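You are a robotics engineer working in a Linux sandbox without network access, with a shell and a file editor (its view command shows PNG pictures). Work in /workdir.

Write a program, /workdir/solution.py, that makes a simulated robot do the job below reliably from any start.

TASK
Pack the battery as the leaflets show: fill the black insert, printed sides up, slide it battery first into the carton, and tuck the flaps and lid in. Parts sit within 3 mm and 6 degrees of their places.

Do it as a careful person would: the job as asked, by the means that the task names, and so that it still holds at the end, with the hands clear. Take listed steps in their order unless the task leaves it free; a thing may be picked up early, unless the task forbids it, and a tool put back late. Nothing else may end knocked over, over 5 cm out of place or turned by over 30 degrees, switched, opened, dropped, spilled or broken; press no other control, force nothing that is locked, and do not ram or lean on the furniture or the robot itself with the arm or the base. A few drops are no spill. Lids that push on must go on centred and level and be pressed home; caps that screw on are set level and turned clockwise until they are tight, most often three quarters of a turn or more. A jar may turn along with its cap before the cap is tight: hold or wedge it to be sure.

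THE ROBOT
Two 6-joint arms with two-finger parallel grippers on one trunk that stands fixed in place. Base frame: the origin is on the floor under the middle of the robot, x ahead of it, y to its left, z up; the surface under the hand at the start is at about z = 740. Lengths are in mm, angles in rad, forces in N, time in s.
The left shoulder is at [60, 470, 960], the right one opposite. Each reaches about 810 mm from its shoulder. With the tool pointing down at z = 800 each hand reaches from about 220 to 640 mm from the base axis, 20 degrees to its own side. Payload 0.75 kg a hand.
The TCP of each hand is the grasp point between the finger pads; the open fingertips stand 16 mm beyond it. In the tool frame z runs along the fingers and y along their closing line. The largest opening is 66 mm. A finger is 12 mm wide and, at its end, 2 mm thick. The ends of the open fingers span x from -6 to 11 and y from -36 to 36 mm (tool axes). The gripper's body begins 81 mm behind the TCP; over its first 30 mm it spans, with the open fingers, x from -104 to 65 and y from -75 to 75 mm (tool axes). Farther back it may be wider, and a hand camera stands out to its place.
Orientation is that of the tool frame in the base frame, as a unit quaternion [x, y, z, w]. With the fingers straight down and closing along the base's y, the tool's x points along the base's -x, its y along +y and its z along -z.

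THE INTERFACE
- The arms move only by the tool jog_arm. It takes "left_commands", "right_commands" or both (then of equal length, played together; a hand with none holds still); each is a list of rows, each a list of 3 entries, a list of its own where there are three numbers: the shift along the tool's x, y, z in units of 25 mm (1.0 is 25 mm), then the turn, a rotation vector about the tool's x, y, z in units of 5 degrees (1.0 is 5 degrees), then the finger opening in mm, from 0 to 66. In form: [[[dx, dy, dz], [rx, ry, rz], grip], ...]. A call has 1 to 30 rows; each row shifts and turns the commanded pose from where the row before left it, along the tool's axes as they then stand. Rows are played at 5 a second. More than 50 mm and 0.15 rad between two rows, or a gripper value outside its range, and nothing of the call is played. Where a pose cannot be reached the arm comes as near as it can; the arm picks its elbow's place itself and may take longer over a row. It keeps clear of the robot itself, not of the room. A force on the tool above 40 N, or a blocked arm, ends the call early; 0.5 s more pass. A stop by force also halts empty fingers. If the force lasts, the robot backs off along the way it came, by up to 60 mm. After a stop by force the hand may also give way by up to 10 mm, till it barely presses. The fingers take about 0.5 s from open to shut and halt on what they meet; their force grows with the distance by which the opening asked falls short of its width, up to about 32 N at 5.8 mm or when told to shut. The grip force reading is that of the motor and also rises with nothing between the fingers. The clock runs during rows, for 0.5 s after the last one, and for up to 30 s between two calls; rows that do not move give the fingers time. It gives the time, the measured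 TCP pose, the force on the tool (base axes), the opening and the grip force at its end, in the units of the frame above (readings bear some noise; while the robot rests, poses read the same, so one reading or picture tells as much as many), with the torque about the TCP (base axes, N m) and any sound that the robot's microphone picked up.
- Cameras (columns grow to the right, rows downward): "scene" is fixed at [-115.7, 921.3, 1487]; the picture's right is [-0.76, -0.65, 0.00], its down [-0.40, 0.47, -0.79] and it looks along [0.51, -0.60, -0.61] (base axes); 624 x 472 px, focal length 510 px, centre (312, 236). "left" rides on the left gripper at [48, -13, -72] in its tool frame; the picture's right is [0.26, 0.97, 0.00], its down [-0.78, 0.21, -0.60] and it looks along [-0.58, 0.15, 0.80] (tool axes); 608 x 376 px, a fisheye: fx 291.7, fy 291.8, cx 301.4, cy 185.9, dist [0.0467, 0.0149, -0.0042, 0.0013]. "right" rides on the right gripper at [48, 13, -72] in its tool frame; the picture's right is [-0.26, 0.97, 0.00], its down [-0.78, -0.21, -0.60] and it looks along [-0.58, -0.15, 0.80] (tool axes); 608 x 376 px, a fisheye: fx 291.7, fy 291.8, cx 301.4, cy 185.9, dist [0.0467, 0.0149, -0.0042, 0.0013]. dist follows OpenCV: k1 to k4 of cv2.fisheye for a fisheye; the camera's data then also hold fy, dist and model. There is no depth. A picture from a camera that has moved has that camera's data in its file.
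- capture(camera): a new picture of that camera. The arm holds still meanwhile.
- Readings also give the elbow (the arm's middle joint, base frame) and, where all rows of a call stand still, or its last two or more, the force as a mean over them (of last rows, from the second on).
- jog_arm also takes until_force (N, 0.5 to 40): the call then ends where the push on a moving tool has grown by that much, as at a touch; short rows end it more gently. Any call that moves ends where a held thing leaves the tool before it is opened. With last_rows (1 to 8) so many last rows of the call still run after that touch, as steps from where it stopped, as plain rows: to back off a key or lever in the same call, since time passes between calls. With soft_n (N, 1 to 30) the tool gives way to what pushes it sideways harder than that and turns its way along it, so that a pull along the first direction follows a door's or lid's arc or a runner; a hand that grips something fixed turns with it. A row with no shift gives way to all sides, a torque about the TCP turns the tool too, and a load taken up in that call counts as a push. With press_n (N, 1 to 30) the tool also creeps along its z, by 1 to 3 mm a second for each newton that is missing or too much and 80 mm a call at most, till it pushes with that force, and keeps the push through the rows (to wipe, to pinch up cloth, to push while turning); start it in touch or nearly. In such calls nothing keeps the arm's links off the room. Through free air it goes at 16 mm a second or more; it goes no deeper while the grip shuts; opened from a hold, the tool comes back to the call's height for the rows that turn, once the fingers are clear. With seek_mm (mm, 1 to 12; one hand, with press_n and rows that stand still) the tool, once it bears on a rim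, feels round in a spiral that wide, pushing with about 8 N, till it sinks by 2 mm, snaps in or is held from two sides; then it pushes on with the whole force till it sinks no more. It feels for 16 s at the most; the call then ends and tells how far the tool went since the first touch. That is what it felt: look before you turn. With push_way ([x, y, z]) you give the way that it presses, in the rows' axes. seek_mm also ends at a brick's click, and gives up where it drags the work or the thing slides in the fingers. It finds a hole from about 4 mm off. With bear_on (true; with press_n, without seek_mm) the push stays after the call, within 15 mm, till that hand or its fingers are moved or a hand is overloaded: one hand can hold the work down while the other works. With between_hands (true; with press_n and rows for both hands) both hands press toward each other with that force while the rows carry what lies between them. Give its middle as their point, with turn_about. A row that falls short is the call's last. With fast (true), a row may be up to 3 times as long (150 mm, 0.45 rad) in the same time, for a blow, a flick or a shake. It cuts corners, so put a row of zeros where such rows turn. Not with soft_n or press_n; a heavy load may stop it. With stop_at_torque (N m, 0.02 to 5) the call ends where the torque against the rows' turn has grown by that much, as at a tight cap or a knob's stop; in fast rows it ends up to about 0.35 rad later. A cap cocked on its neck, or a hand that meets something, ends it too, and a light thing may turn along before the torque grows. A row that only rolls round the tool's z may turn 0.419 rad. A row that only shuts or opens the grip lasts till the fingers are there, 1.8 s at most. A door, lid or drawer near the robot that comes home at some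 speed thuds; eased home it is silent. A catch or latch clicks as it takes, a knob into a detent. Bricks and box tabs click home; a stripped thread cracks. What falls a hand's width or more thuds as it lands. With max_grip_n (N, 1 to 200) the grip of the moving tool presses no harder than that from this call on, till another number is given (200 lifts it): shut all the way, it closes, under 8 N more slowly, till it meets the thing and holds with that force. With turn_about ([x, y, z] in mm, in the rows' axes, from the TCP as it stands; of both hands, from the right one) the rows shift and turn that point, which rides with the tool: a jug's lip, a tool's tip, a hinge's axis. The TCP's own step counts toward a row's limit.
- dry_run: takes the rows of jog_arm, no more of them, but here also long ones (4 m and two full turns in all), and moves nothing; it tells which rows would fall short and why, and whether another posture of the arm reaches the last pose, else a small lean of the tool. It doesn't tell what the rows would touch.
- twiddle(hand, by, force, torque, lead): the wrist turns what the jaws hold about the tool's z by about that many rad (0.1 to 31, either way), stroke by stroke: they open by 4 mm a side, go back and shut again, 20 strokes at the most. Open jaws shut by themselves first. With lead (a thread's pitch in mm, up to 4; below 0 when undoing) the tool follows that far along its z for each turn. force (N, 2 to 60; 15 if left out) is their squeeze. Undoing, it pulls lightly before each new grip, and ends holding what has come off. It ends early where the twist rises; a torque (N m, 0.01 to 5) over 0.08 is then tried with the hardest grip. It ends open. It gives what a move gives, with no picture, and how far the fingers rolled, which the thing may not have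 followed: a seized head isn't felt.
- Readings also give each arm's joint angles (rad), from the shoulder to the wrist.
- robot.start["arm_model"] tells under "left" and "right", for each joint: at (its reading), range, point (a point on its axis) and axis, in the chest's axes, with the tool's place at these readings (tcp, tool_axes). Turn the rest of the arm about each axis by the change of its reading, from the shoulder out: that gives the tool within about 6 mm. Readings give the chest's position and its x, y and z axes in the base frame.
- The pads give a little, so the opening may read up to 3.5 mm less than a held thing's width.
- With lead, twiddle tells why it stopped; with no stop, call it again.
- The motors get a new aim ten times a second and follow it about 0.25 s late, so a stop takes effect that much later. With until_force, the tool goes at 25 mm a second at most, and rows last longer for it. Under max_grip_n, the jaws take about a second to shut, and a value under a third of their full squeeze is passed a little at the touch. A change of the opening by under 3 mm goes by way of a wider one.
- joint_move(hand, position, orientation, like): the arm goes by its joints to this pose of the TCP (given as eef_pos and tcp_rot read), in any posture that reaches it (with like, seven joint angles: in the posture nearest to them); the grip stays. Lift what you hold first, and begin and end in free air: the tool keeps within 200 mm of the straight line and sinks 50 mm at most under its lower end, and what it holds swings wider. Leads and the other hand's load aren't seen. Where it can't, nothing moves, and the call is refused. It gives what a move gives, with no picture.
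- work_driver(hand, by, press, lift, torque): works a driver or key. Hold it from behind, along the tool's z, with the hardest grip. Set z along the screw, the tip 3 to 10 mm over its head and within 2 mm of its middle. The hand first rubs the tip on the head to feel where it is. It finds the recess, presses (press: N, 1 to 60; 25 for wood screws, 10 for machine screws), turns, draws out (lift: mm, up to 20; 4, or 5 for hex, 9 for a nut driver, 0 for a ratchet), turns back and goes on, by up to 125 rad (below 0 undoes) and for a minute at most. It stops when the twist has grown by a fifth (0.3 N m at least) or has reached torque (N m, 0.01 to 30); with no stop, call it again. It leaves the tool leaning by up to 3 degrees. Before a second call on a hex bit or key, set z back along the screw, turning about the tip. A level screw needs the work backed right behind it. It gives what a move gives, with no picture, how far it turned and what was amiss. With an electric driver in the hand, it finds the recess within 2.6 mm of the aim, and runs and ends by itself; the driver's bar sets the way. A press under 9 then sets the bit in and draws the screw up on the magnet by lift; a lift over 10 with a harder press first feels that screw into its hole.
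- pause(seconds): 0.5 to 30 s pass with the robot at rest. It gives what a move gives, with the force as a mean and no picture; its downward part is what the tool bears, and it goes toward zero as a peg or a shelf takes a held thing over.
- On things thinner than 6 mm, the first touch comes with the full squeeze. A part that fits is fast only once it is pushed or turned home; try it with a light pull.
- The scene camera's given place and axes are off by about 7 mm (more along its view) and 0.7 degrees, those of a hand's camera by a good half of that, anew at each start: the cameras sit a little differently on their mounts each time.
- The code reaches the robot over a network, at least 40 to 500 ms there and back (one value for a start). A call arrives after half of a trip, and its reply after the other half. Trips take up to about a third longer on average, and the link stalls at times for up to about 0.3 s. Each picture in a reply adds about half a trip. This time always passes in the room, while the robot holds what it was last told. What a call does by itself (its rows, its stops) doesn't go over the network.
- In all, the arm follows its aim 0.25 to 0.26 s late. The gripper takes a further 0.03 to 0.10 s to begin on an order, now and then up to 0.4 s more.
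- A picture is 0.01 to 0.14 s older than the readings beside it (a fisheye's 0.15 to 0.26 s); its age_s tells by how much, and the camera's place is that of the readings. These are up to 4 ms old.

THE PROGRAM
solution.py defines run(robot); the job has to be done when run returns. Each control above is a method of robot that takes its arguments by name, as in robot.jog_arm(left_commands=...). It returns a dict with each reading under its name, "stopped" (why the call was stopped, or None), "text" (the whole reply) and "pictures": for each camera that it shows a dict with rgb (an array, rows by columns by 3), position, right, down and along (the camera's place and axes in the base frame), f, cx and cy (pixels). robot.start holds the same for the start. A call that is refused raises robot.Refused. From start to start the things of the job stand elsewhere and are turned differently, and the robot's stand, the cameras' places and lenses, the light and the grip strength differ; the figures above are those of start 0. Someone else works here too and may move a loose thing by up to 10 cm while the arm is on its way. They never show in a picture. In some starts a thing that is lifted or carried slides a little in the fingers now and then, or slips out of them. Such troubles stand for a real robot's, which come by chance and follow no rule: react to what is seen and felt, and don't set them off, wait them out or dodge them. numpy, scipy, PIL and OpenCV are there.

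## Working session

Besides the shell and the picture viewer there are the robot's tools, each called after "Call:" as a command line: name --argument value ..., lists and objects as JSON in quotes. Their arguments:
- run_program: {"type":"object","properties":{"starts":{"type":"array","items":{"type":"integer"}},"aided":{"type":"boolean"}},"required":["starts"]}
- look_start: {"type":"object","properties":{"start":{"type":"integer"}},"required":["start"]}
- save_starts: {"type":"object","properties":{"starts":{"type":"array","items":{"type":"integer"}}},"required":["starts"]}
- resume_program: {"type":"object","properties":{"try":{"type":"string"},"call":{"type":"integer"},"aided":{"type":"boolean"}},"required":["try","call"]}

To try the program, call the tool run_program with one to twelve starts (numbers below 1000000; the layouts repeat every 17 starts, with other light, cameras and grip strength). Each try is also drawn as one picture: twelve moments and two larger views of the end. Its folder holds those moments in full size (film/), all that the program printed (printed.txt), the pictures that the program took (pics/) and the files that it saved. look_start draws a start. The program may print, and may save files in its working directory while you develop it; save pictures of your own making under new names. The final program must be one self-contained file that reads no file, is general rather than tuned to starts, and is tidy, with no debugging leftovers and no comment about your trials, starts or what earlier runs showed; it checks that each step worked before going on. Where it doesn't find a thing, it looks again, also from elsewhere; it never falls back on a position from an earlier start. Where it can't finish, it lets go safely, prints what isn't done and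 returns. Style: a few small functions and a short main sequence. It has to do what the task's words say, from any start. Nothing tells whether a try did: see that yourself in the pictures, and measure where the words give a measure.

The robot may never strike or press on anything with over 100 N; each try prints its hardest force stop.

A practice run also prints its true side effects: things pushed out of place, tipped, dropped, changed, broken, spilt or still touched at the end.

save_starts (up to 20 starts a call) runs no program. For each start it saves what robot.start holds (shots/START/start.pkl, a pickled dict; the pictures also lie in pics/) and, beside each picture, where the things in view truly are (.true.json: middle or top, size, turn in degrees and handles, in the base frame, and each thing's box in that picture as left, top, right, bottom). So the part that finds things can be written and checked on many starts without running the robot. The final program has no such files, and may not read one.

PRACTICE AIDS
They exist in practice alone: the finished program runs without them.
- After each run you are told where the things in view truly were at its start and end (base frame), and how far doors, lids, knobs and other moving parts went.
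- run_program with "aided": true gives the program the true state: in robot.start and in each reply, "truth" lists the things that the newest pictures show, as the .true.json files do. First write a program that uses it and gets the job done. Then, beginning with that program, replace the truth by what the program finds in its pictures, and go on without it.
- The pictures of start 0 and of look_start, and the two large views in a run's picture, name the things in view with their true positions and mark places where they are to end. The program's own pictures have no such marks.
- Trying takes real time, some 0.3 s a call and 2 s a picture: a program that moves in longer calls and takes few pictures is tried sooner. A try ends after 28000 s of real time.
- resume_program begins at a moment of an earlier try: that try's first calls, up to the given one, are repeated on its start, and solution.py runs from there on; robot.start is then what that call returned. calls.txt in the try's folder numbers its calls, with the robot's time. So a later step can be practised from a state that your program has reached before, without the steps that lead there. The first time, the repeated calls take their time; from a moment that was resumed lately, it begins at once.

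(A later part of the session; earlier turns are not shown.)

View /workdir/v/a1.png

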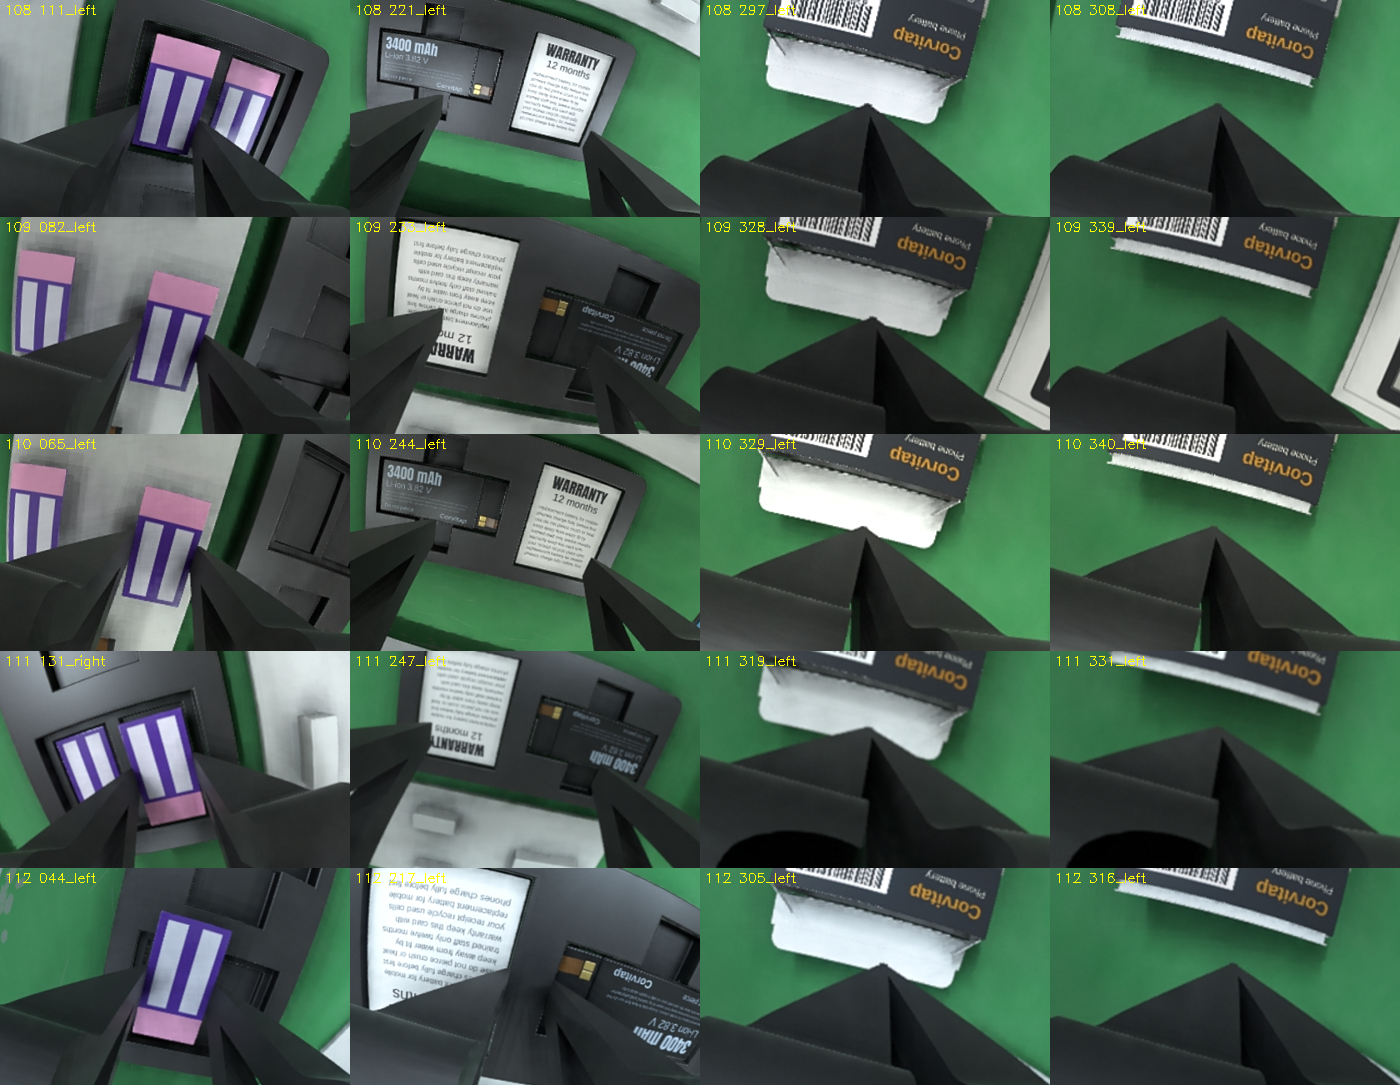

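View /workdir/v/a2.png

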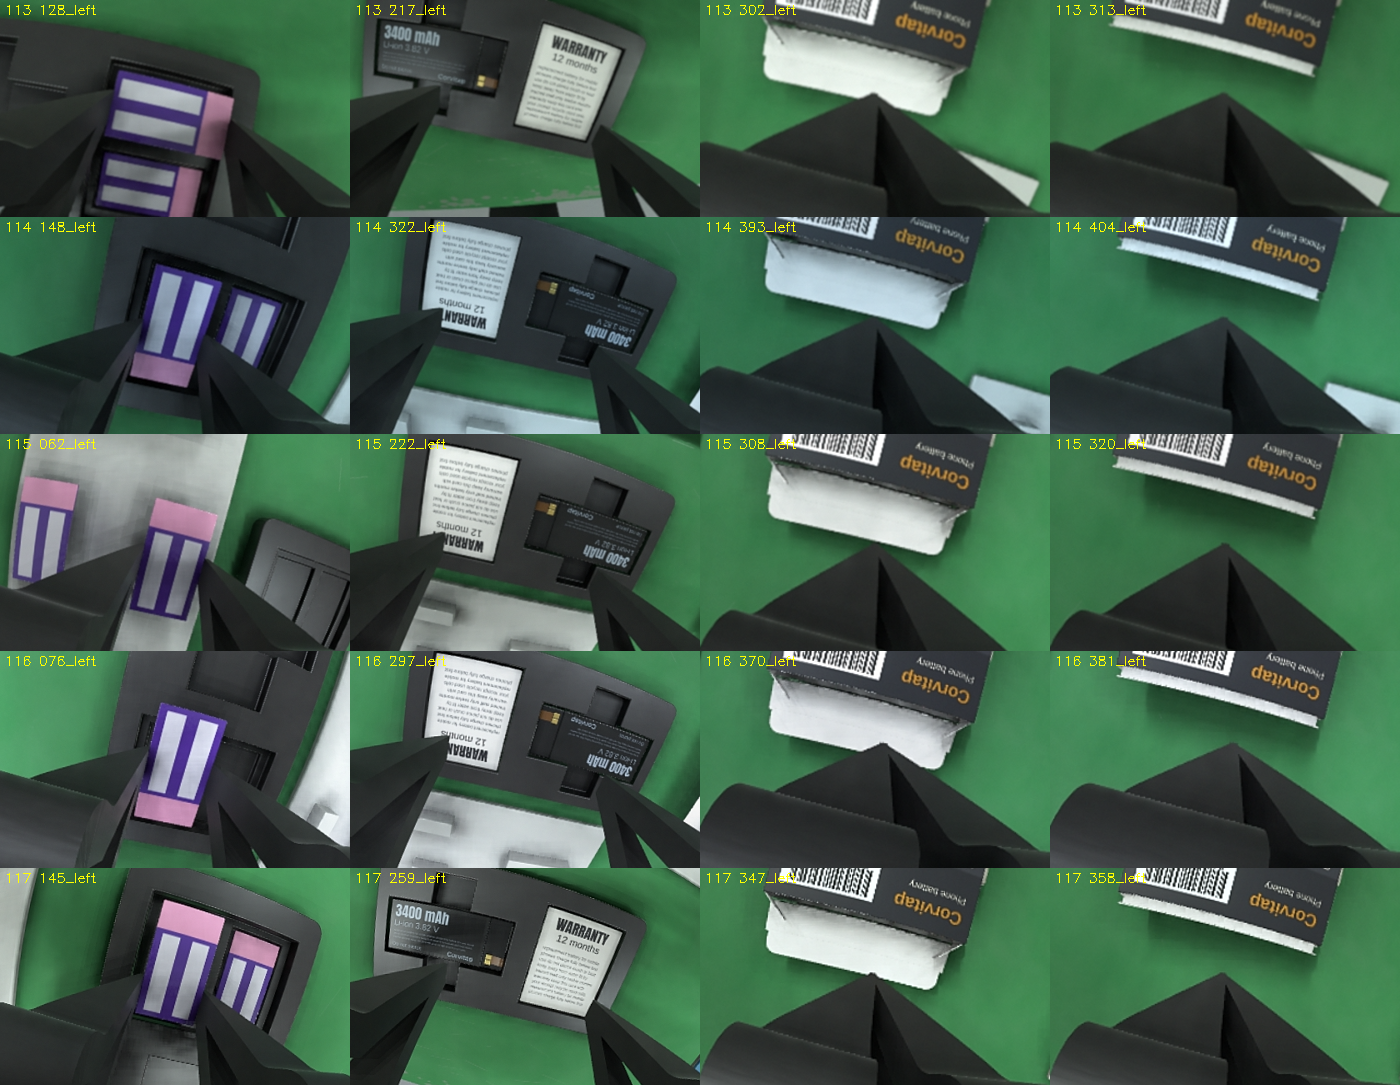

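```bash
cd /workdir && cat > ver3.py <<'EOF'
import glob,cv2,numpy as np
ims=[]
for r in sorted(glob.glob('runs/122_start*')):
    P=sorted(glob.glob(r+'/pics/*.png'),key=lambda p:int(p.split('/')[-1].split('_')[0]))
    held=[]
    for i,p in enumerate(P[:-14]):
        if 'scene' in p: continue
        h=cv2.cvtColor(cv2.imread(p),cv2.COLOR_BGR2HSV)
        m=((h[...,0]>118)&(h[...,0]<145)&(h[...,1]>90)&(h[...,2]>40)).astype(np.uint8)
        held.append((int(m.sum()),i))
    top=max(held)[0]
    i=max(i for n,i in held if n>.6*top)
    for k in (i,i+1):
        im=cv2.resize(cv2.imread(P[k])[0:300,80:540],(350,228));cv2.putText(im,r.split('start')[1]+' '+P[k].split('/')[-1][:-4],(4,14),0,.45,(0,255,255),1);ims.append(im)
cv2.imwrite('v/a.png',np.vstack([np.hstack(ims[i:i+4]) for i in range(0,20,4)]))
EOF
timeout 100 python3 ver3.py
```

```text
(no output)
```

View /workdir/v/a.png

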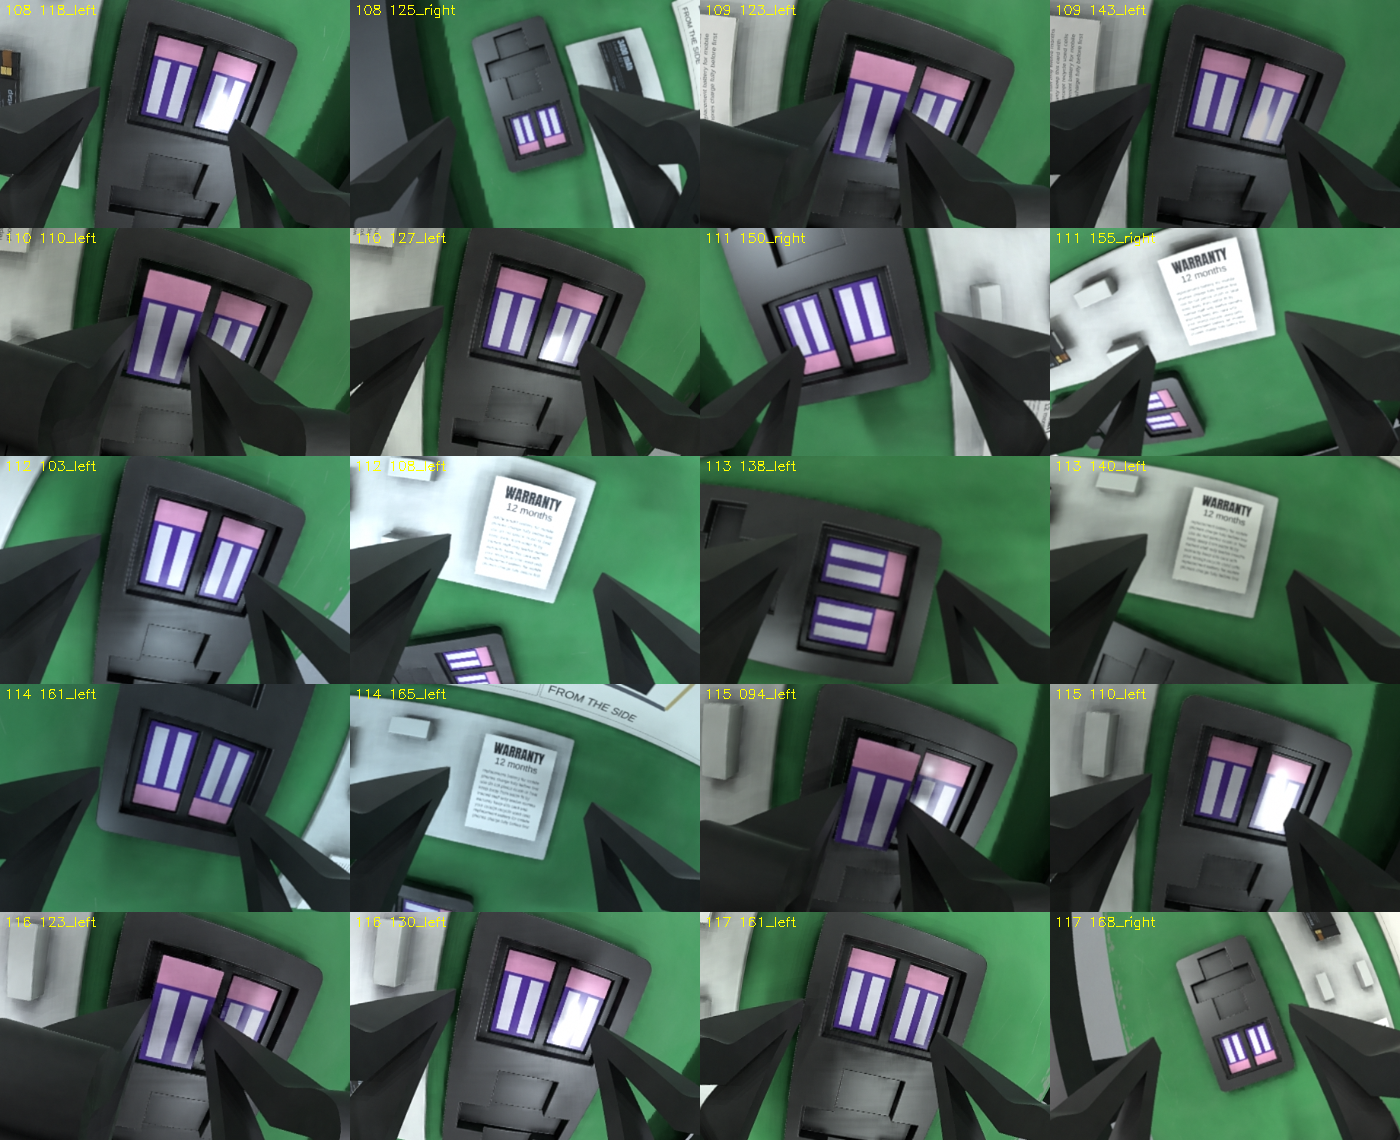

